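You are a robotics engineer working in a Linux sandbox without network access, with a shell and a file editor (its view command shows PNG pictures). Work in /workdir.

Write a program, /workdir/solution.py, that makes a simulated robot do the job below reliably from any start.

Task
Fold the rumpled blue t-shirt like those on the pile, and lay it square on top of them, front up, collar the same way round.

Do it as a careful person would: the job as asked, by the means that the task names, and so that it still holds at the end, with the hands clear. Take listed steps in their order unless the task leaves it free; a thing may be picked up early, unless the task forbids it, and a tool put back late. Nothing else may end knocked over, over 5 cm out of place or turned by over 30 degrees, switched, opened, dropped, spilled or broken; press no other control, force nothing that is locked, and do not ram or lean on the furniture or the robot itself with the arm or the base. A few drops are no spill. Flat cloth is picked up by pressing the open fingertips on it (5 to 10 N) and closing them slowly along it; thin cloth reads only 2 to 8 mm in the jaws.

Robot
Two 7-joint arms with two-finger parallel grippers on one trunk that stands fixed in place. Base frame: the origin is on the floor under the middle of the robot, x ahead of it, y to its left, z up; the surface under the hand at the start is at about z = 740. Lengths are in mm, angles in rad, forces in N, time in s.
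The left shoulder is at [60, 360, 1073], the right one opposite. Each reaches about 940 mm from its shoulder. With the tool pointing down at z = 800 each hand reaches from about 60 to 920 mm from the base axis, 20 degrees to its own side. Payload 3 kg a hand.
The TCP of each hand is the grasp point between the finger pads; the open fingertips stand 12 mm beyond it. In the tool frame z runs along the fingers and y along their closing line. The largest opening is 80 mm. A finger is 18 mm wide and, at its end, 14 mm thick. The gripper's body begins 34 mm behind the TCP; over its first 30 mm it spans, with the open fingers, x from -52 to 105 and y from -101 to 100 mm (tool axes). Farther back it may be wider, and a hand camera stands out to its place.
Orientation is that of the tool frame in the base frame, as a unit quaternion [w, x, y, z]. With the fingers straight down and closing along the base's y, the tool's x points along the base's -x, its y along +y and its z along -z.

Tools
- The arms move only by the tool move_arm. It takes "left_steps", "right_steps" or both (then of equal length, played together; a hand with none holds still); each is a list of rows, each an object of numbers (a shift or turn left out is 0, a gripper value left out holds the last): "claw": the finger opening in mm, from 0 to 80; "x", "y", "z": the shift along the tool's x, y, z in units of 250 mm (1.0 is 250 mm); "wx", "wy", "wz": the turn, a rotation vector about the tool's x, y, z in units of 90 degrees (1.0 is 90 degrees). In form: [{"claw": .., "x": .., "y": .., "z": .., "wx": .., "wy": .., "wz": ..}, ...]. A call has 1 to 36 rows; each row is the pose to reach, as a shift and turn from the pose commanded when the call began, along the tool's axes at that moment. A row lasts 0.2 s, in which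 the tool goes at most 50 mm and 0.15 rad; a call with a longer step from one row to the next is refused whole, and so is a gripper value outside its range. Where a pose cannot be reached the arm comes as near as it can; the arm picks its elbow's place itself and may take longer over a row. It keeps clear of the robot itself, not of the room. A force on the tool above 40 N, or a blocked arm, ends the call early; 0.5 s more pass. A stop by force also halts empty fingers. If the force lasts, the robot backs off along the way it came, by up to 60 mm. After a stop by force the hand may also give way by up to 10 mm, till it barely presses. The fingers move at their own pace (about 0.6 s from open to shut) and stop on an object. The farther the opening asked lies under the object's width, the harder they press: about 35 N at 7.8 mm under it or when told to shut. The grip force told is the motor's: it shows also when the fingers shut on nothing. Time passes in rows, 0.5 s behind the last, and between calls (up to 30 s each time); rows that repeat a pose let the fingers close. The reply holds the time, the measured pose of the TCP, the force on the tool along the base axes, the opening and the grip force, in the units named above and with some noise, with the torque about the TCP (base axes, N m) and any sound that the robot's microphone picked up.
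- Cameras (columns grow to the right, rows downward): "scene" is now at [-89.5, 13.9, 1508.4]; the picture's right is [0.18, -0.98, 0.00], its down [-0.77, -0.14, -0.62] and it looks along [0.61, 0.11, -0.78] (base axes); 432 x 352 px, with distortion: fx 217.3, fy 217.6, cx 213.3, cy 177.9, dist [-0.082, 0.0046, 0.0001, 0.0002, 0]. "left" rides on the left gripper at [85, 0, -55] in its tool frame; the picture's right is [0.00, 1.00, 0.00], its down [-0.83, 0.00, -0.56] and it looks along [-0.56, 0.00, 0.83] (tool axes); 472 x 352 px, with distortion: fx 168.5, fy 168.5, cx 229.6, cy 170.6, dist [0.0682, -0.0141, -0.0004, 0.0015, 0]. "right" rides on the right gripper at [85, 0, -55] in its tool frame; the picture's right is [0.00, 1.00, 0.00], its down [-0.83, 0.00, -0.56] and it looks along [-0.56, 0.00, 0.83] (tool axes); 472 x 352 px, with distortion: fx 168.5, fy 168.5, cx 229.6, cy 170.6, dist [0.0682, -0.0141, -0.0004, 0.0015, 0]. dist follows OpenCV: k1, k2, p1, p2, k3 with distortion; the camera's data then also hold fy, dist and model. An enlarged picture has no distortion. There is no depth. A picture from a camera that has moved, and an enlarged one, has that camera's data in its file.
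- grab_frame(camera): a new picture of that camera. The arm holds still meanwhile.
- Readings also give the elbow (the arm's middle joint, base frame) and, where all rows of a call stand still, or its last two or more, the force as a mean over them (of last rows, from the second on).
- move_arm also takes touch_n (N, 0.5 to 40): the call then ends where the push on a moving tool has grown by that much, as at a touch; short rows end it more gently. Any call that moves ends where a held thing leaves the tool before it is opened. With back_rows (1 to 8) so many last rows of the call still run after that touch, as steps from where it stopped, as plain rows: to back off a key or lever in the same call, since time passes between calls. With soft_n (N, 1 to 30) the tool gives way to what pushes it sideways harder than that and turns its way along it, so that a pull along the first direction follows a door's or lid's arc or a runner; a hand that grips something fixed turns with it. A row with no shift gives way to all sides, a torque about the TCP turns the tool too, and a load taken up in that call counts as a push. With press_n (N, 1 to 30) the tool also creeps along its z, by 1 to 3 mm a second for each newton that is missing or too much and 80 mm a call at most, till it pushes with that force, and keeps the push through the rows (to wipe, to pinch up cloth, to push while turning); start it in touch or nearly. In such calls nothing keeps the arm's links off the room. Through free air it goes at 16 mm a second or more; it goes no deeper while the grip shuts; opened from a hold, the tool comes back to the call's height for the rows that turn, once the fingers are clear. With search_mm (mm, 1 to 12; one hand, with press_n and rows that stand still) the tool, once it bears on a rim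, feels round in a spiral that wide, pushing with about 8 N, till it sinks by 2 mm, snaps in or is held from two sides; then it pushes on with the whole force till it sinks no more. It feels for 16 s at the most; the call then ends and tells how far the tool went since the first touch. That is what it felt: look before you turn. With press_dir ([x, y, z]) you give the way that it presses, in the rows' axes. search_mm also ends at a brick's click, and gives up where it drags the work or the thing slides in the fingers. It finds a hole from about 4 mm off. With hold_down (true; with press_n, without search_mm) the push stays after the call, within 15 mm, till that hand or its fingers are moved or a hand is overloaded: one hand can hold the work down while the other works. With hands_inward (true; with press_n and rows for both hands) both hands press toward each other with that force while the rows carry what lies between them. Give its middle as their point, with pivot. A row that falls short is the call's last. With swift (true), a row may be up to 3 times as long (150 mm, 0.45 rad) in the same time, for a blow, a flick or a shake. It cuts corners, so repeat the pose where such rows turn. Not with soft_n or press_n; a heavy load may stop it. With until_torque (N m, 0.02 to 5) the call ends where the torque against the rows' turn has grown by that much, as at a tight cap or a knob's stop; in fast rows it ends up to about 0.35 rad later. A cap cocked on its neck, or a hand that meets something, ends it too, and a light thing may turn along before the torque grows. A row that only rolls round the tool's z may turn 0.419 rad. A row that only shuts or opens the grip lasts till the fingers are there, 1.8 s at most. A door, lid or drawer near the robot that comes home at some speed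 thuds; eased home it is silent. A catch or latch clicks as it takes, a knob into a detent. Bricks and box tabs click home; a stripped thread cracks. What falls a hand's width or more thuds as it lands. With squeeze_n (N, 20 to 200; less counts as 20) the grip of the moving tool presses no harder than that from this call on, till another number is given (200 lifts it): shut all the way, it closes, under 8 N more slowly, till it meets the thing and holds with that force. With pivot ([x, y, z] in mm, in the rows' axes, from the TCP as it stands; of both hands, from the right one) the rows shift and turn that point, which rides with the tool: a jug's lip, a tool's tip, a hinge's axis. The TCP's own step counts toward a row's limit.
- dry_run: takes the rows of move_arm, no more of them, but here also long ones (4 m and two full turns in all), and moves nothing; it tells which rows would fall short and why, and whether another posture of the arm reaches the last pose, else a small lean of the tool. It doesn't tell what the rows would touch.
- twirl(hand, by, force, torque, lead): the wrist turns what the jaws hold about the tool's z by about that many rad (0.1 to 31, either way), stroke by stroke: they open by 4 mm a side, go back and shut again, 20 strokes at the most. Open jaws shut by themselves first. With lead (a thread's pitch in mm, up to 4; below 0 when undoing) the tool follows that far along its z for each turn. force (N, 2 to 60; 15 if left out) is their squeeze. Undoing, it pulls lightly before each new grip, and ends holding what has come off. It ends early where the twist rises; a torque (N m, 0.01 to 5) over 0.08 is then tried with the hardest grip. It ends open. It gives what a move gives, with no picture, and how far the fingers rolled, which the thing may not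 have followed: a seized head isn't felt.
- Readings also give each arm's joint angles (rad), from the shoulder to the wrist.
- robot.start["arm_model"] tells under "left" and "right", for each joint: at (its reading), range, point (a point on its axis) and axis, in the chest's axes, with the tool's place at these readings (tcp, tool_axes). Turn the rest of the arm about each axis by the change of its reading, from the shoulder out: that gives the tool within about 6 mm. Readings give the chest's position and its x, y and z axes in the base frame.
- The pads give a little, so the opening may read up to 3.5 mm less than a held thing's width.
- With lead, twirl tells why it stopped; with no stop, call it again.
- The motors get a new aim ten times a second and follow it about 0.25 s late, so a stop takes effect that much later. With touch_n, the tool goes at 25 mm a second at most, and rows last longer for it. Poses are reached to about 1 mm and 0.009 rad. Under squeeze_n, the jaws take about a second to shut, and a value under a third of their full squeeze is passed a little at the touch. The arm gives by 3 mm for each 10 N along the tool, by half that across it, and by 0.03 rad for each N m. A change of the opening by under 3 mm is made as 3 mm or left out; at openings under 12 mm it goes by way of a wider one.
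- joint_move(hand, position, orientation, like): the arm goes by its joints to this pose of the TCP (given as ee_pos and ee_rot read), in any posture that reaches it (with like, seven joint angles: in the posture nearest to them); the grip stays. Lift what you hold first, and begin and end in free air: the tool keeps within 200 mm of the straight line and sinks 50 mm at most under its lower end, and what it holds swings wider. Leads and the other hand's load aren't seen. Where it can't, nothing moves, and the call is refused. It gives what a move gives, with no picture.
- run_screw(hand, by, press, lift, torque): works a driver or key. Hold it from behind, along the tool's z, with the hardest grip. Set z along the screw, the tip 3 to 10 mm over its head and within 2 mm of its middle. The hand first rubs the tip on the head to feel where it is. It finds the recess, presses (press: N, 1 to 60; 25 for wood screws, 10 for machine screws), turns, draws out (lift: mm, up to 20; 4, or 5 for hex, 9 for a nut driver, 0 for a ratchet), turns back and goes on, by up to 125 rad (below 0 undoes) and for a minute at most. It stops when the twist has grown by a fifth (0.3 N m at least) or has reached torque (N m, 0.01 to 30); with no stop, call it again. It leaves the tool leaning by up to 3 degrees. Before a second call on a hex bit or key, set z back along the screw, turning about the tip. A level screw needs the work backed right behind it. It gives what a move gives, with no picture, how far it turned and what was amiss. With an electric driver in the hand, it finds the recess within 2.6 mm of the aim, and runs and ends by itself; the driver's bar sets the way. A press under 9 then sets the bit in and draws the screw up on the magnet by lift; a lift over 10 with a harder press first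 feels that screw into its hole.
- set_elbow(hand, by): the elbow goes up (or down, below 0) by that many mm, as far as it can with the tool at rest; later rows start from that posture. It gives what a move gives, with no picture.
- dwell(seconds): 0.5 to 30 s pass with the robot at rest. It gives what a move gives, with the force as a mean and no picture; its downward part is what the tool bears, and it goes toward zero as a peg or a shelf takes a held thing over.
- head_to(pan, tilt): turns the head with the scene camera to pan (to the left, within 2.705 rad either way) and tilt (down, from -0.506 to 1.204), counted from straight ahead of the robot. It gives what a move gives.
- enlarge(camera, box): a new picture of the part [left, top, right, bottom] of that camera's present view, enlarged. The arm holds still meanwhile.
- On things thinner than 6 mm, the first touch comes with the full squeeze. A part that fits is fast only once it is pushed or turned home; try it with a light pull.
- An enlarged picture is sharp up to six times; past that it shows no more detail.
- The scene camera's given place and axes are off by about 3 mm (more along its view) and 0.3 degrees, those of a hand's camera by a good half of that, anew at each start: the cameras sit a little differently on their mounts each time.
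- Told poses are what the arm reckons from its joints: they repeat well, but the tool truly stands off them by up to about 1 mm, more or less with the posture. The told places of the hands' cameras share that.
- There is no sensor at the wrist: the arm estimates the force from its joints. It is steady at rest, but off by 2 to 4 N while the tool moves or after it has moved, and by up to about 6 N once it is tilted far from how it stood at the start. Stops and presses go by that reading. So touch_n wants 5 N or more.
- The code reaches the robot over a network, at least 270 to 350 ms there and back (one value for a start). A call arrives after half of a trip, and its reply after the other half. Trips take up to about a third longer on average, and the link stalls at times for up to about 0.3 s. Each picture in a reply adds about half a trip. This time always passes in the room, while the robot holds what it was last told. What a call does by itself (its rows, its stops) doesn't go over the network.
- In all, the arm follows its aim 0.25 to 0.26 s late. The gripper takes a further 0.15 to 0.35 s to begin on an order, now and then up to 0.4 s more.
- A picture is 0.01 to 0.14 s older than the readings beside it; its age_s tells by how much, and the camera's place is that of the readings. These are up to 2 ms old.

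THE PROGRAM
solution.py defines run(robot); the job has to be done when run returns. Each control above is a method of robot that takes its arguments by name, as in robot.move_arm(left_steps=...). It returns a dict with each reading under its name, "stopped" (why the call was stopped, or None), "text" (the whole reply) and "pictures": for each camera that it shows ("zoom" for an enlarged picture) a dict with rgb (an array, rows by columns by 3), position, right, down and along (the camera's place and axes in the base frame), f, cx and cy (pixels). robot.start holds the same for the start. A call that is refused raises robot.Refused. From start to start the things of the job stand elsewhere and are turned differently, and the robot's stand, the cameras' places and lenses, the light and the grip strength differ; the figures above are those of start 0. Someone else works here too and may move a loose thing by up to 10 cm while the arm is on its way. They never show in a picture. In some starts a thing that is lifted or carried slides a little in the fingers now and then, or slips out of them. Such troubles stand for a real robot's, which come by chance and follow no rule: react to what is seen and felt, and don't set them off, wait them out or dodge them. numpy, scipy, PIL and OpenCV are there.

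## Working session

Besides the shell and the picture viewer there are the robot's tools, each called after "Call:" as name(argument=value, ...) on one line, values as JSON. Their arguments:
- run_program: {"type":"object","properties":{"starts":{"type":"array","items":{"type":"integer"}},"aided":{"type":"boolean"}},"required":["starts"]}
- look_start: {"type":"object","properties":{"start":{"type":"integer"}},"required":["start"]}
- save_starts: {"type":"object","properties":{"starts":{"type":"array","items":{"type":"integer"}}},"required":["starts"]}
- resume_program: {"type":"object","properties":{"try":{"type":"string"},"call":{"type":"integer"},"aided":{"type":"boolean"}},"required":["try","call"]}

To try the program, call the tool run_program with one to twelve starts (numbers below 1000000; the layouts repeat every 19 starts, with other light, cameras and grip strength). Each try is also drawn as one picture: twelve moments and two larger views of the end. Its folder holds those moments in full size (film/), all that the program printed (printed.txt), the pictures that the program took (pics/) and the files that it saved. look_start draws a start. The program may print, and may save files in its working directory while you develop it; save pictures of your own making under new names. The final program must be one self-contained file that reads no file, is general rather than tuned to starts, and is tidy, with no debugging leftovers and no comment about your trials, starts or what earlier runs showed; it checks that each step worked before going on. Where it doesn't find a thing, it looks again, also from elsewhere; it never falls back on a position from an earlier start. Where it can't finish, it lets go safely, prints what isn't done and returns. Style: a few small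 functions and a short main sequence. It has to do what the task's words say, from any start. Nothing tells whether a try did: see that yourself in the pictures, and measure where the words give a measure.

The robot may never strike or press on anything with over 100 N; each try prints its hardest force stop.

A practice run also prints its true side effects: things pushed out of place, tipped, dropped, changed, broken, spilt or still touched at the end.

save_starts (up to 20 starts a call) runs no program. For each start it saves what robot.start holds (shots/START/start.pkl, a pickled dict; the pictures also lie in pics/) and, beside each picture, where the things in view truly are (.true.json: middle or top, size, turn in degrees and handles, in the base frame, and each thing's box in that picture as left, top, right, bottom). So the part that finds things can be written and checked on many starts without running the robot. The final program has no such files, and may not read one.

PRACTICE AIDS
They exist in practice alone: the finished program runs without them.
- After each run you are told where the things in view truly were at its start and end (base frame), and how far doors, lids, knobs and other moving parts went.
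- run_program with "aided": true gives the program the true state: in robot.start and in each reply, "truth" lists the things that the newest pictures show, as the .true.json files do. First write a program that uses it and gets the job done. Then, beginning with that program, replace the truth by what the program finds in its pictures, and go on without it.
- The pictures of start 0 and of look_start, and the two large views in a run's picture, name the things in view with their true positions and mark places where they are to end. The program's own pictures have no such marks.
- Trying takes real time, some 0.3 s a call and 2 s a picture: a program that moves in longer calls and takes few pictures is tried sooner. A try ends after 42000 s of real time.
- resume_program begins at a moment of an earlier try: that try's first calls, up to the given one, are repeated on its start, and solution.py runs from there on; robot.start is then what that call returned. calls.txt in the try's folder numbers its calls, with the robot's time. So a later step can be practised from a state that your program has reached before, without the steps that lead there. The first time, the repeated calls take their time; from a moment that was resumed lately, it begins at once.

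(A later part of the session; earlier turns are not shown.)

```bash
cd /workdir && cat main.py && cat var.py dev.py mk.sh
```

```text
"""Folds the rumpled t-shirt like those on the pile and lays it on top of them.

The shirt is shaken out by its hem and laid on its front. The hem and then the two sides are
folded onto its back, and the packet is turned over onto the pile. Lengths in mm, angles in degrees.
"""
from functools import partial

import cv2
import numpy as np
from scipy import ndimage
from scipy.spatial.transform import Rotation

HANDS = ("left", "right")
SIDE = {"left": 1, "right": -1}
SHOULDER = {"left": np.array([60.0, 360.0, 1073.0]), "right": np.array([60.0, -360.0, 1073.0])}
DOWN = np.diag([-1.0, 1.0, -1.0])
AHEAD = np.array([1.0, 0.0])
TABLE = 740.0
PILE = 39.0
TILT = {"left": -16.0, "right": -10.0}
CELL = 2.0
GRID = np.stack(np.meshgrid(np.arange(150, 1150, CELL), np.arange(-800, 800, CELL), indexing="ij"), -1)


class Failed(Exception):
    """A step did not work."""


class Missed(Failed):
    """A step did not work, but can be tried again."""


def unit(v):
    return np.asarray(v, float) / np.linalg.norm(v)


def left_of(v):
    return np.array([-v[1], v[0]])


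def heading(v):
    return np.degrees(np.arctan2(v[1], v[0]))


def at(p, height):
    return np.array([p[0], p[1], TABLE + height])


# ---------------------------------------------------------------- poses

def tool(yaw, pitch=0.0, roll=0.0):
    """Fingers down and turned by yaw, then swung toward the tool's own x by pitch and its y by roll."""
    swing = Rotation.from_rotvec(np.stack([-np.asarray(roll), pitch, 0 * pitch], -1), degrees=True)
    return Rotation.from_euler("z", yaw, degrees=True).as_matrix() @ DOWN @ swing.as_matrix()


def strain(hand, p, rot):
    """How far the wrist would lie outside its range of distances from the shoulder."""
    d = p - 207 * rot[..., 2] - SHOULDER[hand]
    along = (d * rot[..., 2]).sum(-1)
    span = np.hypot(np.sqrt((d * d).sum(-1) - along ** 2) - 88, along)
    return np.maximum(0, np.maximum(span - 700, 250 - span))


def pose(hand, p, yaw, pitches=(-70, 70), rolls=(-70, 70), liked=(0, 0)):
    """The pose with the fingertips at p that is within reach and leans most nearly as liked."""
    a, b = np.meshgrid(np.arange(pitches[0], pitches[1] + 1, 2.0), np.arange(rolls[0], rolls[1] + 1, 2.0))
    a, b = a.ravel(), b.ravel()
    rots = tool(yaw, a, b)
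    places = p - 12 * rots[..., 2]
    best = np.argmin(strain(hand, places, rots) + 0.1 * np.hypot(a - liked[0], b - liked[1]))
    return places[best], rots[best]


def spot(hand, p, height, yaw, pitches=(-24, 40)):
    """The pose whose two fingertips are level and that high over p."""
    place, rot = pose(hand, at(p, height), yaw, pitches, (0, 0))
    return place + [0, 0, 9 * abs(rot[2, 0])], rot


def view_pose(p, height=460):
    """The pose that puts a hand's camera over p."""
    rot = tool(0, 15.0, 0.0)
    return at(p, height) - rot @ [85, 0, -55], rot


class Arms:
    """The two arms, moved by poses (place, axes) in the base frame."""

    def __init__(self, robot):
        self.robot, self.state = robot, robot.start

    def now(self, hand):
        w, x, y, z = self.state[hand + "_ee_rot"]
        return np.array(self.state[hand + "_ee_pos"]), Rotation.from_quat([x, y, z, w]).as_matrix()

    def rows(self, hand, track, claws):
        p0, r0 = self.now(hand)
        rows = []
        for (p, rot), claw in zip(track, claws):
            step = [*(r0.T @ (p - p0) / 250), *(Rotation.from_matrix(r0.T @ rot).as_rotvec() / (np.pi / 2))]
            rows.append(dict(zip(("x", "y", "z", "wx", "wy", "wz"), map(float, step))))
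            if claw is not None:
                rows[-1]["claw"] = float(claw)
        return rows

    def play(self, tracks, claws=(None,) * 36, **options):
        """One call: each hand follows its track, a pose for each row."""
        self.state = self.robot.move_arm(**{h + "_steps": self.rows(h, t, claws) for h, t in tracks.items()}, **options)
        miss = max(np.linalg.norm(self.now(h)[0] - t[-1][0]) for h, t in tracks.items())
        if miss > 25:
            raise Failed(self.state["stopped"] or "a hand fell %.0f mm short of its place" % miss)

    def go(self, *stations, claw=None, step=45.0, rest=0):
        """Take the hands through the stations, each a pose for every hand that is to move."""
        tracks = {h: [self.now(h)] for h in stations[0]}
        for station in stations:
            legs = {h: (*tracks[h][-1], p, Rotation.from_matrix(tracks[h][-1][1].T @ rot).as_rotvec())
                    for h, (p, rot) in station.items()}
            n = 1 + int(max(max(np.linalg.norm(p - p0) / step, np.linalg.norm(w) / 0.135) for p0, _, p, w in legs.values()))
            for h, (p0, r0, p, w) in legs.items():
                tracks[h] += [(p0 + (p - p0) * k, r0 @ Rotation.from_rotvec(w * k).as_matrix()) for k in np.arange(1, n + 1) / n]
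        tracks = {h: t[1:] + t[-1:] * rest for h, t in tracks.items()}
        for i in range(0, max(map(len, tracks.values())), 22):
            self.play({h: t[i:i + 22] for h, t in tracks.items()}, [claw] * 22)

    def shifted(self, hands, by):
        return {h: (self.now(h)[0] + by, self.now(h)[1]) for h in hands}

    def claw(self, hands, openings, **options):
        self.play({h: [self.now(h)] * len(openings) for h in hands}, openings, **options)

    def holds(self, hand, least=1.2):
        return least <= self.state[hand + "_opening"] < 15

    def check_hold(self, error, least=1.2):
        for h in HANDS:
            if not self.holds(h, least):
                raise error("the %s hand does not hold the cloth" % h)

    def relax(self, hand):
        """Bring the arm back to a posture like its first one, with the hand where it is."""
        like = self.robot.start[hand + "_joint angles"]
        like = LIKE  #D
        if np.abs(np.subtract(self.state[hand + "_joint angles"], like))[[0, 2, 4]].max() > 0.6:
            try:
                self.state = self.robot.joint_move(hand=hand, position=list(self.state[hand + "_ee_pos"]),
                                                   orientation=list(self.state[hand + "_ee_rot"]), like=list(like))
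            except self.robot.Refused as e:
                log("REFUSED", e)  #D
                pass

    def picture(self, camera):
        return self.robot.grab_frame(camera=camera)["pictures"][camera]


# ---------------------------------------------------------------- pictures

def project(pic, points):
    d = points - pic["position"]
    depth = np.maximum(d @ pic["along"], 1.0)
    x, y = d @ pic["right"] / depth, d @ pic["down"] / depth
    k1, k2, p1, p2, k3 = pic.get("dist", np.zeros(5))
    r2 = np.minimum(x * x + y * y, 4.0)
    bend = 1 + k1 * r2 + k2 * r2 ** 2 + k3 * r2 ** 3
    x, y = x * bend + 2 * p1 * x * y + p2 * (r2 + 2 * x * x), y * bend + p1 * (r2 + 2 * y * y) + 2 * p2 * x * y
    return pic["f"] * x + pic["cx"], pic.get("fy", pic["f"]) * y + pic["cy"]


def from_above(pic, height):
    """The picture redrawn on GRID for things that high over the table; black where it shows nothing."""
    u, v = project(pic, np.dstack([GRID, np.full(GRID.shape[:2], TABLE + height)]))
    return cv2.remap(pic["rgb"], u.astype(np.float32), v.astype(np.float32), cv2.INTER_LINEAR)


def blue_and_wood(view):
    """Masks of the blue cloth and of the wooden top, by a split of the colours that follows the light."""
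    rgb = cv2.GaussianBlur(view.astype(np.float32), (0, 0), 0.8)
    tint = (rgb[..., 2] - rgb[..., 0]) / (rgb[..., 2] + rgb[..., 0] + 20)
    lit = tint[rgb.sum(-1) > 150]
    blue, wood = np.percentile(lit, 97), np.percentile(lit, 10)
    share = (tint - wood) / (blue - wood)
    core = ndimage.binary_opening(share > np.where(rgb[..., 2] > 240, 0.5, 0.75), iterations=3)
    return ndimage.binary_dilation(core, iterations=4, mask=share > 0.5), share < 0.25


def patches(mask, least=15000):
    """The connected parts of a mask, each as an array of points, the largest first."""
    labels, _ = ndimage.label(ndimage.binary_fill_holes(mask))
    sizes = np.bincount(labels.ravel())[1:] * CELL ** 2
    return [GRID[labels == i + 1] for i in np.argsort(-sizes) if sizes[i] >= least]


def patch_at(mask, p):
    found = patches(mask)
    if not found:
        raise Missed("no cloth is seen where it should be")
    return min(found, key=lambda points: np.linalg.norm(points - p, axis=1).min())


def tip(points, direction):
    """The point of a patch that lies farthest in this direction."""
    reach = points @ unit(direction)
    return points[reach > reach.max() - 3].mean(0)


class Box:
    """The rectangle round a patch; its axis v points away from the robot and u to the left."""

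    def __init__(self, points):
        corners = cv2.boxPoints(cv2.minAreaRect(points.astype(np.float32))).astype(float)
        self.v = unit(max((corners[i] - corners[i - 1] for i in range(4)), key=lambda e: unit(e)[0]))
        self.u, self.middle = left_of(self.v), corners.mean(0)
        self.length, self.width = np.ptp(points @ self.v), np.ptp(points @ self.u)

    def covers(self, points, margin):
        d = points - self.middle
        return (abs(d @ self.v) < self.length / 2 + margin) & (abs(d @ self.u) < self.width / 2 + margin)


def far_edge(points):
    """Ends and outward normal of the straight edge of a patch that lies away from the robot."""
    v = AHEAD
    for _ in range(2):
        along, across = points @ v, points @ left_of(v)
        lo, hi = np.percentile(across[along > along.max() - 60], [0.5, 99.5])
        places = np.linspace(lo + 25, hi - 25, 15)
        slope, offset = np.polyfit(places, [along[abs(across - a) < 4].max() for a in places], 1)
        ends = {h: a * left_of(v) + (offset + slope * a) * v for h, a in (("left", hi), ("right", lo))}
        v = -left_of(unit(ends["left"] - ends["right"]))
    return ends, v


def collar(points, v):
    """The middle between the two tips of the collar, at the end of the patch opposite to v."""
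    hull = cv2.convexHull(points.astype(np.float32))[:, 0].astype(float)
    near = hull[hull @ v < (hull @ v).min() + 45]
    middle = np.median(points @ left_of(v))
    tips = [tip(near[s * (near @ left_of(v) - middle) > 0], -v + 0.1 * s * left_of(v)) for s in (1, -1)]
    return (tips[0] + tips[1]) / 2


class Scene:
    """What was last seen: the shirt's patch, the pile's box and the x of the table's near edge."""

    def __init__(self, arms):
        self.arms, self.shirt, self.centre, self.pile, self.edge = arms, None, None, None, None

    def overview(self):
        """Find everything with the scene camera; the head is turned other ways until both things show."""
        self.arms.go({h: view_pose(np.array([500, SIDE[h] * 250])) for h in HANDS})
        for turn in (None, (0, 0.9), (-0.4, 0.9), (0.4, 0.9), (0, 0.65)):
            if turn:
                self.arms.state = self.arms.robot.head_to(pan=turn[0], tilt=turn[1])
            blue, wood = blue_and_wood(from_above(self.arms.picture("scene"), 10))
            found, tops = patches(blue), patches(ndimage.binary_opening(wood, iterations=4))
            boxes = [box for box in map(Box, found[1:]) if 300 < box.length < 460 and 230 < box.width < 370]
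            if boxes and tops:
                self.shirt, self.pile, top = found[0], boxes[0], tops[0]
                self.centre = np.array([self.shirt[:, 0].min() + 150, self.shirt[:, 1].mean()])
                self.edge = np.median([top[abs(top[:, 1] - y) < 20, 0].min() for y in self.centre[1] + np.arange(-200, 201, 50)])
                log("overview", turn, self.centre, self.pile.middle, self.pile.length, self.pile.width, self.edge)  #D
                return
        raise Failed("the shirt and the pile are not both to be seen")

    def survey(self):
        """See the shirt closely, each half with the hand above it; follow it if it lies elsewhere."""
        for _ in range(3):
            self.arms.go({h: view_pose(self.centre + [0, SIDE[h] * 200]) for h in HANDS}, rest=1)
            for h in HANDS:
                self.arms.relax(h)
            views = [from_above(self.arms.picture(h), 10) for h in HANDS]
            mask = np.where(GRID[..., 1] > self.centre[1], *[blue_and_wood(view)[0] for view in views])
            self.view = np.where((GRID[..., 1] > self.centre[1])[..., None], *views); self.mask = mask  #D
            self.shirt = patch_at(mask & ~self.pile.covers(GRID, 8), self.centre)
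            centre = np.array([self.shirt[:, 0].min() + 160, self.shirt[:, 1].mean()])
            if abs(centre[0] - self.centre[0]) < 45 and abs(centre[1] - self.centre[1]) < 90:
                break
            log("RECENTRE", self.centre, centre)  #D
            self.centre = centre
        return self.shirt

    def look_at_pile(self, height, name="pile"):
        """The box round the pile and what lies on it, seen from straight above."""
        self.arms.go({"right": view_pose(self.pile.middle - [20, 0])}, rest=1)
        view = from_above(self.arms.picture("right"), height)
        draw(name, view, blue_and_wood(view)[0])  #D
        return Box(patch_at(blue_and_wood(view)[0], self.pile.middle))

    def check_unmoved(self, places):
        """With the hands over their places, see that the shirt still lies there as surveyed."""
        known = np.zeros(GRID.shape[:2], bool)
        known[tuple(np.round((self.shirt - GRID[0, 0]) / CELL).astype(int).T)] = True
        inside, outside = ndimage.binary_erosion(known, iterations=8), ~ndimage.binary_dilation(known, iterations=10)
        for h, p in places.items():
            view = from_above(self.arms.picture(h), 8)
            blue, wood = blue_and_wood(view)
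            near = (np.linalg.norm(GRID - p, axis=-1) < 90) & ~self.pile.covers(GRID, 30)
            wrong = (near & (inside & wood | outside & blue)).sum() * CELL ** 2
            log("wrong", h, (near & inside & wood).sum() * 4, (near & outside & blue).sum() * 4, (near & inside & blue).sum() * 4, (near & outside & wood).sum() * 4)  #D
            if wrong > 900:
                raise Missed("the shirt has moved")


# ---------------------------------------------------------------- handling cloth

def lift_off(arms):
    """Ease the fingertips straight up off the table."""
    for _ in range(3):
        arms.play({h: [arms.shifted([h], [0, 0, z])[h] for z in (1, 3, 6, 12)] for h in HANDS})
        if not arms.state["stopped"]:
            return


def pinch(arms, scene, grips, opening, thick):
    """Press the open fingertips on the cloth and shut them; grips holds (place, yaw, pitch bounds) by hand."""
    above = [{h: spot(h, p, z, yaw, pitch) for h, (p, yaw, pitch) in grips.items()} for z in (110, 50, thick + 5)]
    arms.go(above[0], claw=opening, rest=1)
    scene.check_unmoved({h: grip[0] for h, grip in grips.items()})
    arms.go(*above[1:], step=25)
    arms.claw(HANDS, [opening] * 4 + [0, 0], press_n=7)
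    if arms.state["stopped"]:
        arms.claw(HANDS, [0] * 3)
    lift_off(arms)
    arms.check_hold(Missed)


def clamp(arms, scene, pins, v):
    """Take all layers of an edge: one finger pins the cloth, the other comes along the table against v."""
    def closing(height, opening, pitch):
        station = {}
        for h in HANDS:
            roll = min(np.degrees(np.arcsin(8 / (opening + 14))), 18)
            rot = tool(heading(v) - SIDE[h] * 90, pitch[h], -SIDE[h] * roll)
            station[h] = at(pins[h], height) + SIDE[h] * opening / 2 * rot[:, 1] - 12 * rot[:, 2], rot
        return station

    pitch = {h: min(np.arange(TILT[h], -19, -2), key=lambda a: strain(h, *closing(8, 8, dict.fromkeys(HANDS, a))[h])) for h in HANDS}
    arms.go(closing(120, 62, pitch), claw=62, rest=1)
    scene.check_unmoved(pins)
    arms.go(closing(55, 62, pitch), closing(13, 62, pitch), step=25)
    openings = [62] * 5 + [56, 50, 44, 37, 31, 25, 19, 12, 6, 0, 0, 0]
    arms.play({h: [closing(13, max(o, 8), pitch)[h] for o in openings] for h in HANDS}, openings, press_n=9)
    if max(arms.state[h + "_opening"] for h in HANDS) > 12:
        arms.claw(HANDS, [0] * 3)
    lift_off(arms)
    arms.check_hold(Missed, 5.5)


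def let_go(arms, opening=35):
    arms.claw(HANDS, [opening] * 2)
    arms.go({h: (arms.now(h)[0] - 60 * arms.now(h)[1][:, 2], arms.now(h)[1]) for h in HANDS}, step=30)


def pat(arms, places, height, yaw, opening):
    """Bring the fingertips straight down to that height at one set of places after the other."""
    for places_now in places:
        over, close, down = [{h: spot(h, p, height + z, yaw) for h, p in places_now.items()} for z in (45, 8, 0)]
        arms.go(over, over, close, down, down, over, claw=opening, step=48)


# ---------------------------------------------------------------- the steps

def spread_and_fold_hem(arms, scene, extra):
    """Hang the shirt by its hem, lay it out on its front with the collar near, and fold the hem back."""
    scene.overview()
    shirt, edge = scene.survey(), scene.edge
    corners = {h: tip(shirt, (-1, SIDE[h])) for h in HANDS}
    draw("start", scene.view, scene.mask, corners.values())  #D
    u = unit(corners["left"] - corners["right"])
    v, hem = -left_of(u), (corners["left"] + corners["right"]) / 2
    log("hem", np.linalg.norm(corners["left"] - corners["right"]), heading(v))  #D
    pinch(arms, scene, {h: (corners[h] + (11 + extra) * unit(v - SIDE[h] * u), heading(v) + SIDE[h] * 45, (-24, 40)) for h in HANDS}, 40, 3)
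    lane = max(scene.pile.middle[1] + scene.pile.width / 2 + 325, 40)

    def held(x, z, y=lane):
        return {h: pose(h, at((x, y + SIDE[h] * 225), z), SIDE[h] * 45, (-60, 60), (-60, 60)) for h in HANDS}

    arms.go(arms.shifted(HANDS, [20, 0, 40]), held(hem[0] + 150, 290, (hem[1] + lane) / 2), held(hem[0] + 120, 680), held(edge - 25, 680), rest=2)
    arms.go(held(edge - 15, 548), held(edge + 285, 408), held(edge + 530, 250))
    arms.check_hold(Failed)
    laid = patch_at(blue_and_wood(from_above(arms.picture("scene"), 3))[0] & (GRID[..., 0] > edge - 10), (edge + 120, lane))
    neck = laid[abs(laid[:, 1] - lane) < 120, 0].min()
    log("edge", edge, "neck", neck - edge)  #D
    arms.go(held(edge + 420, 258), held(neck + 244, 168), held(neck + 126, 48), held(neck + 110, 13), step=35)
    let_go(arms)
    scene.centre = np.array([neck + 170, lane])


def fold_side(arms, scene, extra, side):
    """Fold one side and its sleeve onto the shirt's back."""
    shirt = scene.survey()
    ends, v = far_edge(shirt)
    s, other = SIDE[side], HANDS[side == "left"]
    out = s * left_of(v)
    line = collar(shirt, v) + 141 * out
    log(side, "length", np.ptp(shirt @ v), "v", heading(v), "neck", collar(shirt, v), "ends", [(ends[h] - collar(shirt, v)) @ left_of(v) for h in HANDS], "out", np.array([((shirt - collar(shirt, v)) @ left_of(v) * k).max() for k in (1, -1)]))  #D
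    sleeve = tip(shirt, out - 0.3 * v)
    grips = {side: (ends[side] - (10 + extra) * out - 18 * v, 0, (-24, 40)),
             other: (sleeve - (14 + extra) * unit(out - 0.7 * v), s * 50, (-24, -20))}
    while strain(other, *spot(other, grips[other][0], 3, heading(v) + s * 50, (-24, -20))) > 12:
        grips[other][0][:] += 3 * unit(-out - 0.4 * v)
    draw("side", scene.view, scene.mask, [g[0] for g in grips.values()] + [sleeve], [(line - 400 * v, line + 400 * v)])  #D

    def swung(angle):
        station = {}
        for h, (p, yaw, pitches) in grips.items():
            radius, part = (p - line) @ out, angle / np.pi
            place = p - out * (radius - (radius - (35 if h == side else V['short']) * part) * np.cos(angle)) - 3 * part * v
            station[h] = spot(h, place, 3 + 0.8 * radius * np.sin(angle) + 18 * part, heading(v) + yaw * np.cos(angle), pitches)
        return station

    aside = spot(other, np.array([sleeve[0], line[1] - s * 200]), 200, heading(v) + s * 50, (-24, -20))
    arms.go({side: spot(side, grips[side][0], 150, heading(v)), other: aside})
    pinch(arms, scene, {h: (p, heading(v) + yaw, pitches) for h, (p, yaw, pitches) in grips.items()}, 42, 6)
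    arms.go(*map(swung, np.linspace(0, np.pi, 9)[1:]))
    let_go(arms)
    arms.go({h: pose(h, arms.now(h)[0] + [0, SIDE[h] * 110, 110], 0) for h in HANDS})


def stack(arms, scene, extra):
    """Lift the packet by its folded end, set its collar on the pile and lay it down toward the robot."""
    shirt = scene.survey()
    ends, v = far_edge(shirt)
    draw("package", scene.view, scene.mask, ends.values()); b = Box(shirt); log("package", b.length, b.width, np.linalg.norm(ends["left"] - ends["right"]), "edges", [[round(s * (s * (shirt - collar(shirt, v)) @ left_of(v))[abs((shirt - collar(shirt, v)) @ v - a) < 4].max()) for a in (70, 130, 200, 270, 330)] for s in (1, -1)])  #D
    pile = scene.pile = scene.look_at_pile(28)
    log("pile", pile.middle, heading(pile.v), pile.length, pile.width)  #D
    pins = {h: ends[h] - SIDE[h] * 42 * left_of(v) - (40 + extra) * v for h in HANDS}
    grip, half = (pins["left"] + pins["right"]) / 2, np.linalg.norm(pins["left"] - pins["right"]) / 2 + 3
    length, skew = (grip - collar(shirt, v)) @ v, (collar(shirt, v) - grip) @ left_of(v)

    def held(p, z, v, lean=0, rolls=(-70, 70)):
        return {h: pose(h, at(p + SIDE[h] * half * left_of(v), z), heading(v) - SIDE[h] * 90, (-70, TILT[h]), rolls, (TILT[h], SIDE[h] * lean)) for h in HANDS}

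    clamp(arms, scene, pins, v)
    lift = held(grip - 15 * v, 70, v, -20), held(grip - 110 * v, 250, v, -10), held(np.array([520, grip[1] - 40]), length + 90, v)
    v, hang = pile.v, PILE + length + 20
    far = pile.middle + 168 * v + (3 - skew) * left_of(v)
    while strain("left", *held(far, hang, v)["left"]) > 16:
        far += 2 * unit(SHOULDER["left"][:2] - far)
    near = pile.middle - 135 * v + 4 * left_of(v)
    log("length", length, "skew", skew, "far", far - pile.middle)  #D
    arms.go(*lift, held(far - 70 * v, hang + 40, v, 10), step=V['step'])
    arms.go(held(far, hang + 12, v, 20), step=25, rest=2)
    arms.check_hold(Failed)
    arms.picture("scene")  #D
    path = [(far + (near - far) * x / 300, hang - (hang - PILE - 22) * z / 330) for x, z in ((15, 17), (57, 57), (150, 150), (215, 222), (262, 295), (280, 326), (300, 330))]
    arms.go(*[held(p, z, v, 20) for p, z in path[:3]], *[held(p, z, v, 0, (0, 0)) for p, z in path[3:]], step=25)
    arms.claw(HANDS, [24] * 2)
    arms.go(*[held(near - x * v, PILE + 20, v, 0, (0, 0)) for x in (6, 50)], step=12)
    arms.go(held(near - 50 * v, PILE + 70, v, 0, (0, 0)), held(near + 50 * v, PILE + 150, v), held(near + 130 * v, 340, v))
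    arms.go({"left": view_pose(np.array([450, 250])), "right": view_pose(pile.middle)})


def pat_smooth(arms, scene, extra):
    """Pat down the wave at the folded end and the bulges over the sleeves, and check the outline."""
    pile = scene.pile
    spots = [(-118, b) for b in (0, 88, -88)] + [(-160, -88), (-160, 88)] + [(a, 82) for a in range(-70, 120, 45)] + [(a, -82) for a in range(110, -80, -45)]
    pat(arms, [{"right": pile.middle + a * pile.v + b * pile.u} for a, b in spots], PILE + 12, heading(pile.v), 33)
    for s in (1, -1):
        def beside(a, gap, height=1):
            return {"right": spot("right", pile.middle + a * pile.v + s * (pile.width / 2 + 9 + gap) * pile.u, PILE + height, heading(pile.v) + 90, (8 * s, 40))}

        arms.go(beside(-120 * s, 45, 110), claw=26)
        arms.go(*[beside(a * s, gap) for a in (-120, -40, 40, 120) for gap in (45, 20, 0, 0, 45)], beside(120 * s, 45, 110))
    done = scene.look_at_pile(45, "done")
    log("done", done.middle - pile.middle, done.length, done.width)  #D
    snap(arms, "done", pile.middle[0] - 220, pile.middle[0] + 220, pile.middle[1] - 180, pile.middle[1] + 180, 60)  #D
    relief(arms, pile, "relief_b")  #D


def attempt(step, arms, scene):
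    """Do a step; after a miss it looks anew and takes a little more cloth."""
    for extra in (0, 4, 8):
        try:
            return step(arms, scene, extra)
        except Missed as miss:
            log("MISSED", miss)  #D
            reason = miss
            let_go(arms)
    raise reason


def main(robot):
    arms = Arms(robot)
    scene = Scene(arms)
    variant(robot)  #D
    for step in (spread_and_fold_hem, *[partial(fold_side, side=side) for side in HANDS], stack, pat_smooth):
        attempt(step, arms, scene)

V = {}
LIKE = [0.25, -0.1, 0.05, 2.0, 0.0, 1.5, 0.3]
def variant(robot):
    no = start_no(robot); k = (no // 19 - 1) % 4
    V["step"] = [45, 24, 45, 24][k]
    V["short"] = [12, 12, 22, 22][k]
    log("variant", V)


# ---------------------------------------------------------------- dev hooks
import time as _time, pickle as _pickle, traceback as _tb
_T0 = _time.time(); _N = [0]
def log(*a):
    with open("log.txt", "a") as f:
        print(*[np.round(x, 1).tolist() if isinstance(x, (np.ndarray, float, np.floating)) else x for x in a], file=f)

class Spy:
    def __init__(s, r): s.r = r; s.start = r.start; s.Refused = r.Refused; s.clock = r.start.get("clock", 0)
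    def __getattr__(s, name):
        def call(**kw):
            out = getattr(s.r, name)(**kw); _N[0] += 1
            if "left_ee_pos" in out:
                s.clock = out["clock"]
                extra = out["text"].split("head pan, tilt")[-1].split("\n", 1)[1:] 
                log(f"#{_N[0]} {name} t={out['clock']:.1f}/{_time.time()-_T0:.0f}", *[f"{h[0]}{np.round(out[h+'_ee_pos']).astype(int).tolist()} F{out[h+'_wrist_force'][2]} o{out[h+'_opening']} q{np.round(out[h+'_joint angles'],1).tolist()}".replace(", ",",") for h in HANDS], *[e.replace("\n", " | ")[:300] for e in extra])
            if out.get("pictures") and out.get("truth"):
                t = out["truth"]; t = t if isinstance(t, list) else t["things"]
                for x in t:
                    if x["name"] == "blue t-shirt":
                        d = str({k: v for k, v in x.items() if k not in ("name", "box")}).replace(".0", "").replace("'", "")
                        if d != s.__dict__.get("d"): log("   truth", d)
                        s.__dict__["d"] = d
            return out
        return call

def snap(arms, name, x0=230, x1=900, y0=-250, y1=500, h1=0):
    if not hasattr(arms, "scene0"): arms.scene0 = arms.picture("scene")
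    u, v = project(arms.scene0, np.array([[x, y, z] for x in (x0, x1) for y in (y0, y1) for z in (TABLE, TABLE + h1)], float))
    p = arms.robot.enlarge(camera="scene", box=[int(max(u.min(), 0)), int(max(v.min(), 0)), int(min(u.max(), 432)), int(min(v.max(), 352))])["pictures"]["zoom"]
    _N[0] += 0
    cv2.imwrite(f"s{_N[0]:03d}_{name}.png", p["rgb"][..., ::-1].copy())
    return p

def draw(name, view, mask=None, marks=(), lines=()):
    o = view.copy()
    if mask is not None:
        cs, _ = cv2.findContours(mask.astype(np.uint8), cv2.RETR_LIST, cv2.CHAIN_APPROX_NONE); cv2.drawContours(o, cs, -1, (255, 0, 0), 1)
    px = lambda p: (int(round((p[1] - GRID[0, 0, 1]) / CELL)), int(round((p[0] - GRID[0, 0, 0]) / CELL)))
    for p in marks: cv2.circle(o, px(p), 2, (255, 255, 0), -1)
    for a, b in lines: cv2.line(o, px(a), px(b), (0, 255, 0), 1)
    cv2.imwrite(f"v{_N[0]:03d}_{name}.png", np.ascontiguousarray(o[::-1, ::-1, ::-1]))

def zoom(arms, name, box=(130, 150, 330, 300)):
    ims = [arms.robot.enlarge(camera=h, box=list(box))["pictures"]["zoom"]["rgb"][..., ::-1] for h in HANDS]
    cv2.imwrite(f"z{_N[0]:03d}_{name}.png", np.hstack(ims))

def relief(arms, pile, name="relief"):
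    """Pictures for an offline height map."""
    pics = []
    for dx, dy in ((-30, 110), (60, 0), (-30, -110), (-110, 0)):
        arms.go({"right": view_pose(pile.middle + [dx, dy], 480)}, rest=1)
        p, r = arms.now("right")
        cam = dict(position=p + r @ [85, 0, -55], right=r[:, 1], down=r @ [-0.83, 0, -0.56], along=r @ [-0.56, 0, 0.83], f=168.5, cx=232, cy=174)
        u, v = project(cam, np.array([[*(pile.middle + [a, b]), 800] for a in (-235, 235) for b in (-190, 190)]))
        pics.append(arms.robot.r.enlarge(camera="right", box=[int(max(u.min(), 0)), int(max(v.min(), 0)), int(min(u.max(), 472)), int(min(v.max(), 352))])["pictures"]["zoom"])
    _pickle.dump((pile.middle, [dict(p) for p in pics]), open(name + ".pkl", "wb"))

def start_no(robot):
    return STARTS.get((round(float(robot.start["pictures"]["scene"]["f"]), 1), round(robot.start["left_ee_pos"][0])), -1)

def run(robot):
    try:
        main(Spy(robot))
    except Exception as e:
        log(_tb.format_exc()); print("EXC", repr(e)[:200])
STARTS = {(228.1, 511): 3, (229.0, 455): 39, (253.9, 463): 8, (205.6, 610): 5, (208.2, 528): 17, (212.1, 609): 62, (245.9, 485): 79, (248.3, 556): 77, (224.4, 513): 9, (254.7, 544): 89, (220.1, 611): 2, (215.9, 670): 70, (227.5, 613): 81, (229.5, 515): 11, (231.9, 628): 13, (237.3, 487): 6, (237.6, 457): 14, (219.1, 474): 19, (254.5, 641): 60, (225.4, 558): 24, (218.6, 542): 51, (217.7, 602): 41, (248.8, 595): 7, (217.3, 499): 0, (250.2, 495): 22, (240.7, 593): 20, (209.0, 462): 10, (228.7, 501): 18, (246.5, 512): 15, (215.3, 566): 43, (206.5, 601): 32, (247.5, 453): 58, (209.5, 639): 12, (250.2, 593): 16, (234.6, 554): 4, (243.0, 429): 1}
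#!/bin/bash
cd /workdir; cat main.py var.py $1 dev.py > solution.py; python3 -m py_compile solution.py
```

```bash
cd /workdir && ls runs | tail -15 && ls runs/029_start22 | head -50 && cat sum.py && cat relief.py && cat sh.py && cat surveys.py
```

```text
028_start3
028_start4
028_start7
029_start20
029_start22
029_start24
029_start39
029_start41
029_start43
029_start58
029_start60
029_start62
029_start77
029_start79
029_start81
calls.txt
film
film.png
log.txt
pics
printed.txt
relief_b.pkl
s094_done.png
solution.py
v005_start.png
v021_side.png
v036_side.png
v052_package.png
v054_pile.png
v092_done.png
import sys,glob,re,os
for r in sorted(glob.glob(f'/workdir/runs/{sys.argv[1]}*'),key=lambda r:int(r.split('start')[1])):
    L=open(r+'/log.txt').read().split('\n'); out=[r.split('start')[1]+':']; on=False; necks=[]
    for i,l in enumerate(L):
        l=l.replace('np.float64','')
        if l.startswith('variant'): out.append(re.sub(r"[{}' ]","",l[8:]))
        if l.startswith('package'): out.append('P '+re.sub(r'\.\d','',l[8:]).replace(', ',','))
        if l.startswith('length'):
            on=True; out.append('o'+'/'.join(re.findall(r' o([\d.]+)',[x for x in L[:i] if x.startswith('#')][-1]))); out.append(l[l.index('skew'):].replace(', ',','))
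        if on and 'truth' in l and 'neck' in l:
            n=re.search(r'neck: (\[[^]]*\])',l).group(1).replace(' ','')
            if n not in necks: necks.append(n)
            last=l
        if l.startswith(('MISSED','REFUSED')) or 'stopped' in l or 'Failed:' in l: out.append('!!'+(l[l.index('stopped'):] if 'stopped' in l else l)[:90])
        if l.startswith('done'): out.append(l)
    if necks: out.append('\n     necks '+''.join(necks)+' sleeves '+''.join(re.findall(r'\[[^][]*\]',last[last.index('own_c'):])[2:4]).replace(' ','')+' '+re.search(r'top_z: \d+',last).group(0))
    print(*out)
import sys,glob,pickle,os,re,numpy as np,cv2
sys.path.insert(0,'/workdir')
from scipy import ndimage
from main import project
def heights(f):
    mid,pics=pickle.load(open(f,'rb'))
    X,Y=np.meshgrid(mid[0]+np.arange(230,-230,-1.5),mid[1]+np.arange(190,-190,-1.5),indexing='ij')
    zs=np.arange(736,860,1.5); cost=[]; cols=[]
    G=[]
    for p in pics:
        g=p['rgb'].astype(np.float32).mean(-1); g=np.log(g+10); G.append(cv2.GaussianBlur(g,(0,0),0.7)-cv2.GaussianBlur(g,(0,0),6))
    for z in zs:
        P=np.dstack([X,Y,np.full(X.shape,z)]); W=[]
        for p,g in zip(pics,G):
            u,v=project(p,P); W.append(cv2.remap(g,u.astype(np.float32),v.astype(np.float32),cv2.INTER_LINEAR))
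        W=np.array(W); n=np.sqrt(np.array([cv2.GaussianBlur(w*w,(0,0),3) for w in W])+1e-5); W=W/n
        cost.append(cv2.GaussianBlur(W.var(0).astype(np.float32),(0,0),2.2))
    C=np.array(cost)
    # semi-global smoothing
    S=np.zeros_like(C)
    for ax in (1,2):
        for rev in (False,True):
            A=np.moveaxis(C,ax,0); A=A[::-1] if rev else A; L=np.empty_like(A); L[0]=A[0]
            for i in range(1,len(A)):
                q=L[i-1]; m=q.min(0); t=np.minimum(q,m+1.2)
                t[1:]=np.minimum(t[1:],q[:-1]+.04); t[:-1]=np.minimum(t[:-1],q[1:]+.04); L[i]=A[i]+t-m
            L=L[::-1] if rev else L; S+=np.moveaxis(L,0,ax)
    H=ndimage.median_filter(zs[S.argmin(0)],5)
    cs=[]
    for p in pics:
        u,v=project(p,np.dstack([X,Y,H])); cs.append(cv2.remap(p['rgb'],u.astype(np.float32),v.astype(np.float32),cv2.INTER_LINEAR))
    return mid,X,Y,H,np.median(cs,0).astype(np.uint8)
def one(f):
    run=os.path.dirname(f); mid,X,Y,H,rgb=heights(f)
    c=np.round((mid+[4,2]-[24,16])/50)*50+[24,16]   # true pile centre
    t=(rgb[...,2].astype(float)-rgb[...,0])/(rgb[...,2].astype(float)+rgb[...,0]+20); lo,hi=np.percentile(t,[5,80]); blue=t>(lo+hi)/2
    M=ndimage.binary_opening(blue&(H>783),iterations=2); lab,_=ndimage.label(M); M=ndimage.binary_fill_holes(lab==lab[lab.shape[0]//2,lab.shape[1]//2])
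    I=ndimage.binary_erosion(M,iterations=10); Hs=ndimage.gaussian_filter(H,2); gx,gy=np.gradient(Hs,1.5); sl=np.degrees(np.arctan(np.hypot(gx,gy)))
    x,y=X[M]-c[0],Y[M]-c[1]
    txt='%s far%+.0f near%+.0f L%+.0f R%+.0f | h %.0f sd %.1f max %.0f steep %.0f%%'%(os.path.basename(run)[4:].replace('start',''),x.max()-186,-x.min()-186,y.max()-143,-y.min()-143,H[I].mean()-779,H[I].std(),np.percentile(H[I],99.5)-779,100*(sl[I]>30).mean())
    xs=(-165,-120,-60,0,60,110,140); prof=lambda k:' '.join('%3.0f'%(k*y[abs(x-a)<5]).max() if (abs(x-a)<5).any() else '  -' for a in xs)
    txt+=' | L '+prof(1)+' | R '+prof(-1)
    hm=cv2.applyColorMap(np.clip((H-770)*255/70,0,255).astype(np.uint8),cv2.COLORMAP_TURBO); im=rgb[...,::-1].copy()
    for o in (hm,im):
        px=lambda x,y:(int((mid[1]+190-y)/1.5),int((mid[0]+230-x)/1.5)); cv2.rectangle(o,px(c[0]+186,c[1]+143),px(c[0]-186,c[1]-143),(255,255,255),1)
    im=np.hstack([im,hm]); cv2.putText(im,txt.split(' ')[0]+' '+os.path.basename(f)[6:-4],(4,14),0,0.5,(0,255,255),1)
    return txt,im
if __name__=='__main__':
    fs=sorted(glob.glob(f'/workdir/runs/{sys.argv[1]}*/relief{os.environ.get("R","")}*.pkl'),key=lambda r:([int(x) for x in re.findall(r'\d+',r)],r))
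    from multiprocessing import Pool
    res=Pool(4).map(one,fs); cols=int(sys.argv[2]); ims=[r[1] for r in res]
    for r in res: print(r[0])
    while len(ims)%cols: ims.append(np.zeros_like(ims[0]))
    o=np.vstack([np.hstack(ims[i:i+cols]) for i in range(0,len(ims),cols)]); sc=float(sys.argv[3]) if len(sys.argv)>3 else 1
    cv2.imwrite('/workdir/tmp/relief.png',cv2.resize(o,None,fx=sc,fy=sc,interpolation=cv2.INTER_AREA))
import sys,glob,cv2,numpy as np,os,re
# sh.py run regex cols scale [crop r0 r1 c0 c1]
runs=sorted(glob.glob(f'/workdir/runs/{sys.argv[1]}*'),key=lambda r:[int(x) for x in re.findall(r'\d+',os.path.basename(r))])
cols=int(sys.argv[3]); sc=float(sys.argv[4]); ims=[]
for run in runs:
  for f in sorted(glob.glob(run+'/*.png'))+sorted(glob.glob(run+'/pics/*.png')):
    if not re.search(sys.argv[2],f[len(run)+1:]): continue
    im=cv2.imread(f)
    if os.path.basename(f).startswith('v'):
        x0,x1,y0,y1=map(int,sys.argv[5:9]) if len(sys.argv)>5 else (200,900,-350,550)
        im=im[(1150-x1)//2:(1150-x0)//2,(800-y1)//2:(800-y0)//2]
    im=cv2.resize(im,None,fx=sc,fy=sc,interpolation=cv2.INTER_CUBIC if sc>1 else cv2.INTER_AREA)
    cv2.putText(im,os.path.basename(run)[4:].replace('start','')+' '+os.path.basename(f)[:-4],(4,14),0,0.45,(0,255,255),1); ims.append(im)
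H=max(i.shape[0] for i in ims); W=max(i.shape[1] for i in ims)
ims=[cv2.copyMakeBorder(i,0,H-i.shape[0],0,W-i.shape[1],0) for i in ims]
while len(ims)%cols: ims.append(np.zeros_like(ims[0]))
cv2.imwrite('/workdir/tmp/sheet.png',np.vstack([np.hstack(ims[i:i+cols]) for i in range(0,len(ims),cols)]))
import sys,glob,json,re,os,pickle,cv2,numpy as np
sys.path.insert(0,'/workdir')
import main as M
def load(f):
    j=json.load(open(f[:-4]+'.json')); j={k:(np.array(v) if isinstance(v,list) else v) for k,v in j.items()}; j['rgb']=cv2.imread(f)[...,::-1].copy(); return j
def surveys(run):
    L=open(run+'/log.txt').read(); m=re.search(r'overview \S+ \[.*?\] \[(.*?), (.*?)\] (\S+) (\S+)',L); px,py,l,w=map(float,m.groups())
    pile=M.Box(np.array([[px+a*l/2,py+b*w/2] for a in (-1,1) for b in (-1,1)]))
    fs=sorted(glob.glob(run+'/pics/*.png')); out=[]
    for a,b in zip(fs,fs[1:]):
        if a.endswith('left.png') and b.endswith('right.png') and '000_' not in a:
            A,B=load(a),load(b)
            if A['position'][2]>1150:
                c=(A['position']+B['position'])[:2]/2
                mask=np.where(M.GRID[...,1]>c[1],*[M.blue_and_wood(M.from_above(p,10))[0] for p in (A,B)])
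                out.append(M.patch_at(mask&~pile.covers(M.GRID,8),c))
    return run,out
if __name__=='__main__':
    from multiprocessing import Pool
    pickle.dump(Pool(4).map(surveys,sorted(glob.glob('/workdir/runs/02[789]*'))),open('/workdir/tmp/surveys.pkl','wb'))
```

```bash
cd /workdir && python3 sum.py 029 | head -120
```

```text
20: step:45,short:12 P 372 292 277 edges [[141,142,144,142,139],[-143,-146,-148,-148,-141]] o8.4/7.3 skew 2.2 far [168.0,3.6] done [-21.3, 9.4] 377.5 296.4 
     necks [642,-330,799][618,-315,781] sleeves [498,-333,785][462,-306,789] top_z: 816
22: step:45,short:12 P 382 283 266 edges [[142,142,143,141,138],[-134,-136,-139,-139,-132]] o6.8/7.3 skew -2.7 far [167.9,8.7] done [1.6, 6.4] 365.8 291.4 
     necks [676,-487,799][646,-481,781] sleeves [502,-565,780][493,-467,780] top_z: 814
24: step:45,short:12 P 368 290 281 edges [[145,144,146,145,141],[-139,-142,-144,-143,-141]] o7.9/7.2 skew 0.1 far [167.9,5.8] done [-0.3, 5.4] 367.4 305.1 
     necks [654,-420,788][632,-423,781] sleeves [499,-474,780][457,-389,780] top_z: 818
39: step:24,short:12 P 375 304 292 edges [[160,158,161,159,156],[-139,-139,-142,-143,-141]] o7.8/6.8 skew -7.6 far [167.7,14.4] done [-1.3, 13.8] 360.4 304.8 
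     necks [647,-305,786][635,-307,783] sleeves [470,-352,788][503,-308,780] top_z: 815
41: step:24,short:12 P 378 284 264 edges [[143,145,144,140,137],[-133,-135,-138,-138,-131]] o7.0/6.8 skew -2.7 far [167.8,10.1] done [1.2, 4.6] 366.0 306.0 
     necks [663,-485,805][645,-490,781] sleeves [487,-559,780][446,-456,788] top_z: 816
43: step:24,short:12
58: step:45,short:22 P 366 294 273 edges [[144,143,139,133,127],[-144,-148,-151,-151,-147]] o6.2/6.4 skew 9.7 far [168.1,-2.8] done [5.6, 5.7] 366.8 297.0 
     necks [658,-315,787][639,-311,781] sleeves [492,-378,780][511,-324,780] top_z: 818
60: step:45,short:22 P 376 303 278 edges [[147,149,152,152,149],[-145,-147,-148,-143,-133]] !!MISSED the left hand does not hold the cloth P 377 303 278 edges [[146,144,146,144,142],[-150,-154,-154,-150,-140]] o6.3/8.6 skew -1.4 far [167.9,7.3] done [3.8, -5.8] 374.0 296.0 
     necks [655,-495,790][642,-493,781] sleeves [474,-517,783][498,-443,780] top_z: 816
62: step:45,short:22 !!stopped in row 5 (left hand): the force on the tool passed its limit at 40 N (the readings !!MISSED the left hand does not hold the cloth !!stopped"] or "a hand fell %.0f mm short of its place" % miss) !!<run_path>.Failed: a hand fell 475 mm short of its place
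77: step:24,short:22 P 368 294 273 edges [[138,139,138,138,130],[-153,-152,-152,-151,-144]] o8.3/7.1 skew 5.4 far [168.0,0.5] done [-3.8, -3.7] 373.5 300.9 
     necks [654,-341,781][642,-345,781] sleeves [491,-340,780][530,-311,786] top_z: 817
79: step:24,short:22 P 376 286 262 edges [[142,140,138,134,130],[-140,-144,-144,-140,-136]] o8.4/7.6 skew 2.5 far [167.9,4.8] done [-8.5, -1.3] 381.7 299.5 
     necks [649,-483,805][641,-486,781] sleeves [472,-518,780][467,-464,789] top_z: 817
81: step:24,short:22 P 377 303 285 edges [[146,146,148,143,139],[-152,-152,-155,-155,-151]] o7.6/6.3 skew 6.2 far [168.0,0.6] done [-2.5, 3.5] 354.9 312.9 
     necks [641,-443,797][637,-440,781] sleeves [497,-435,787][474,-390,780] top_z: 821
```

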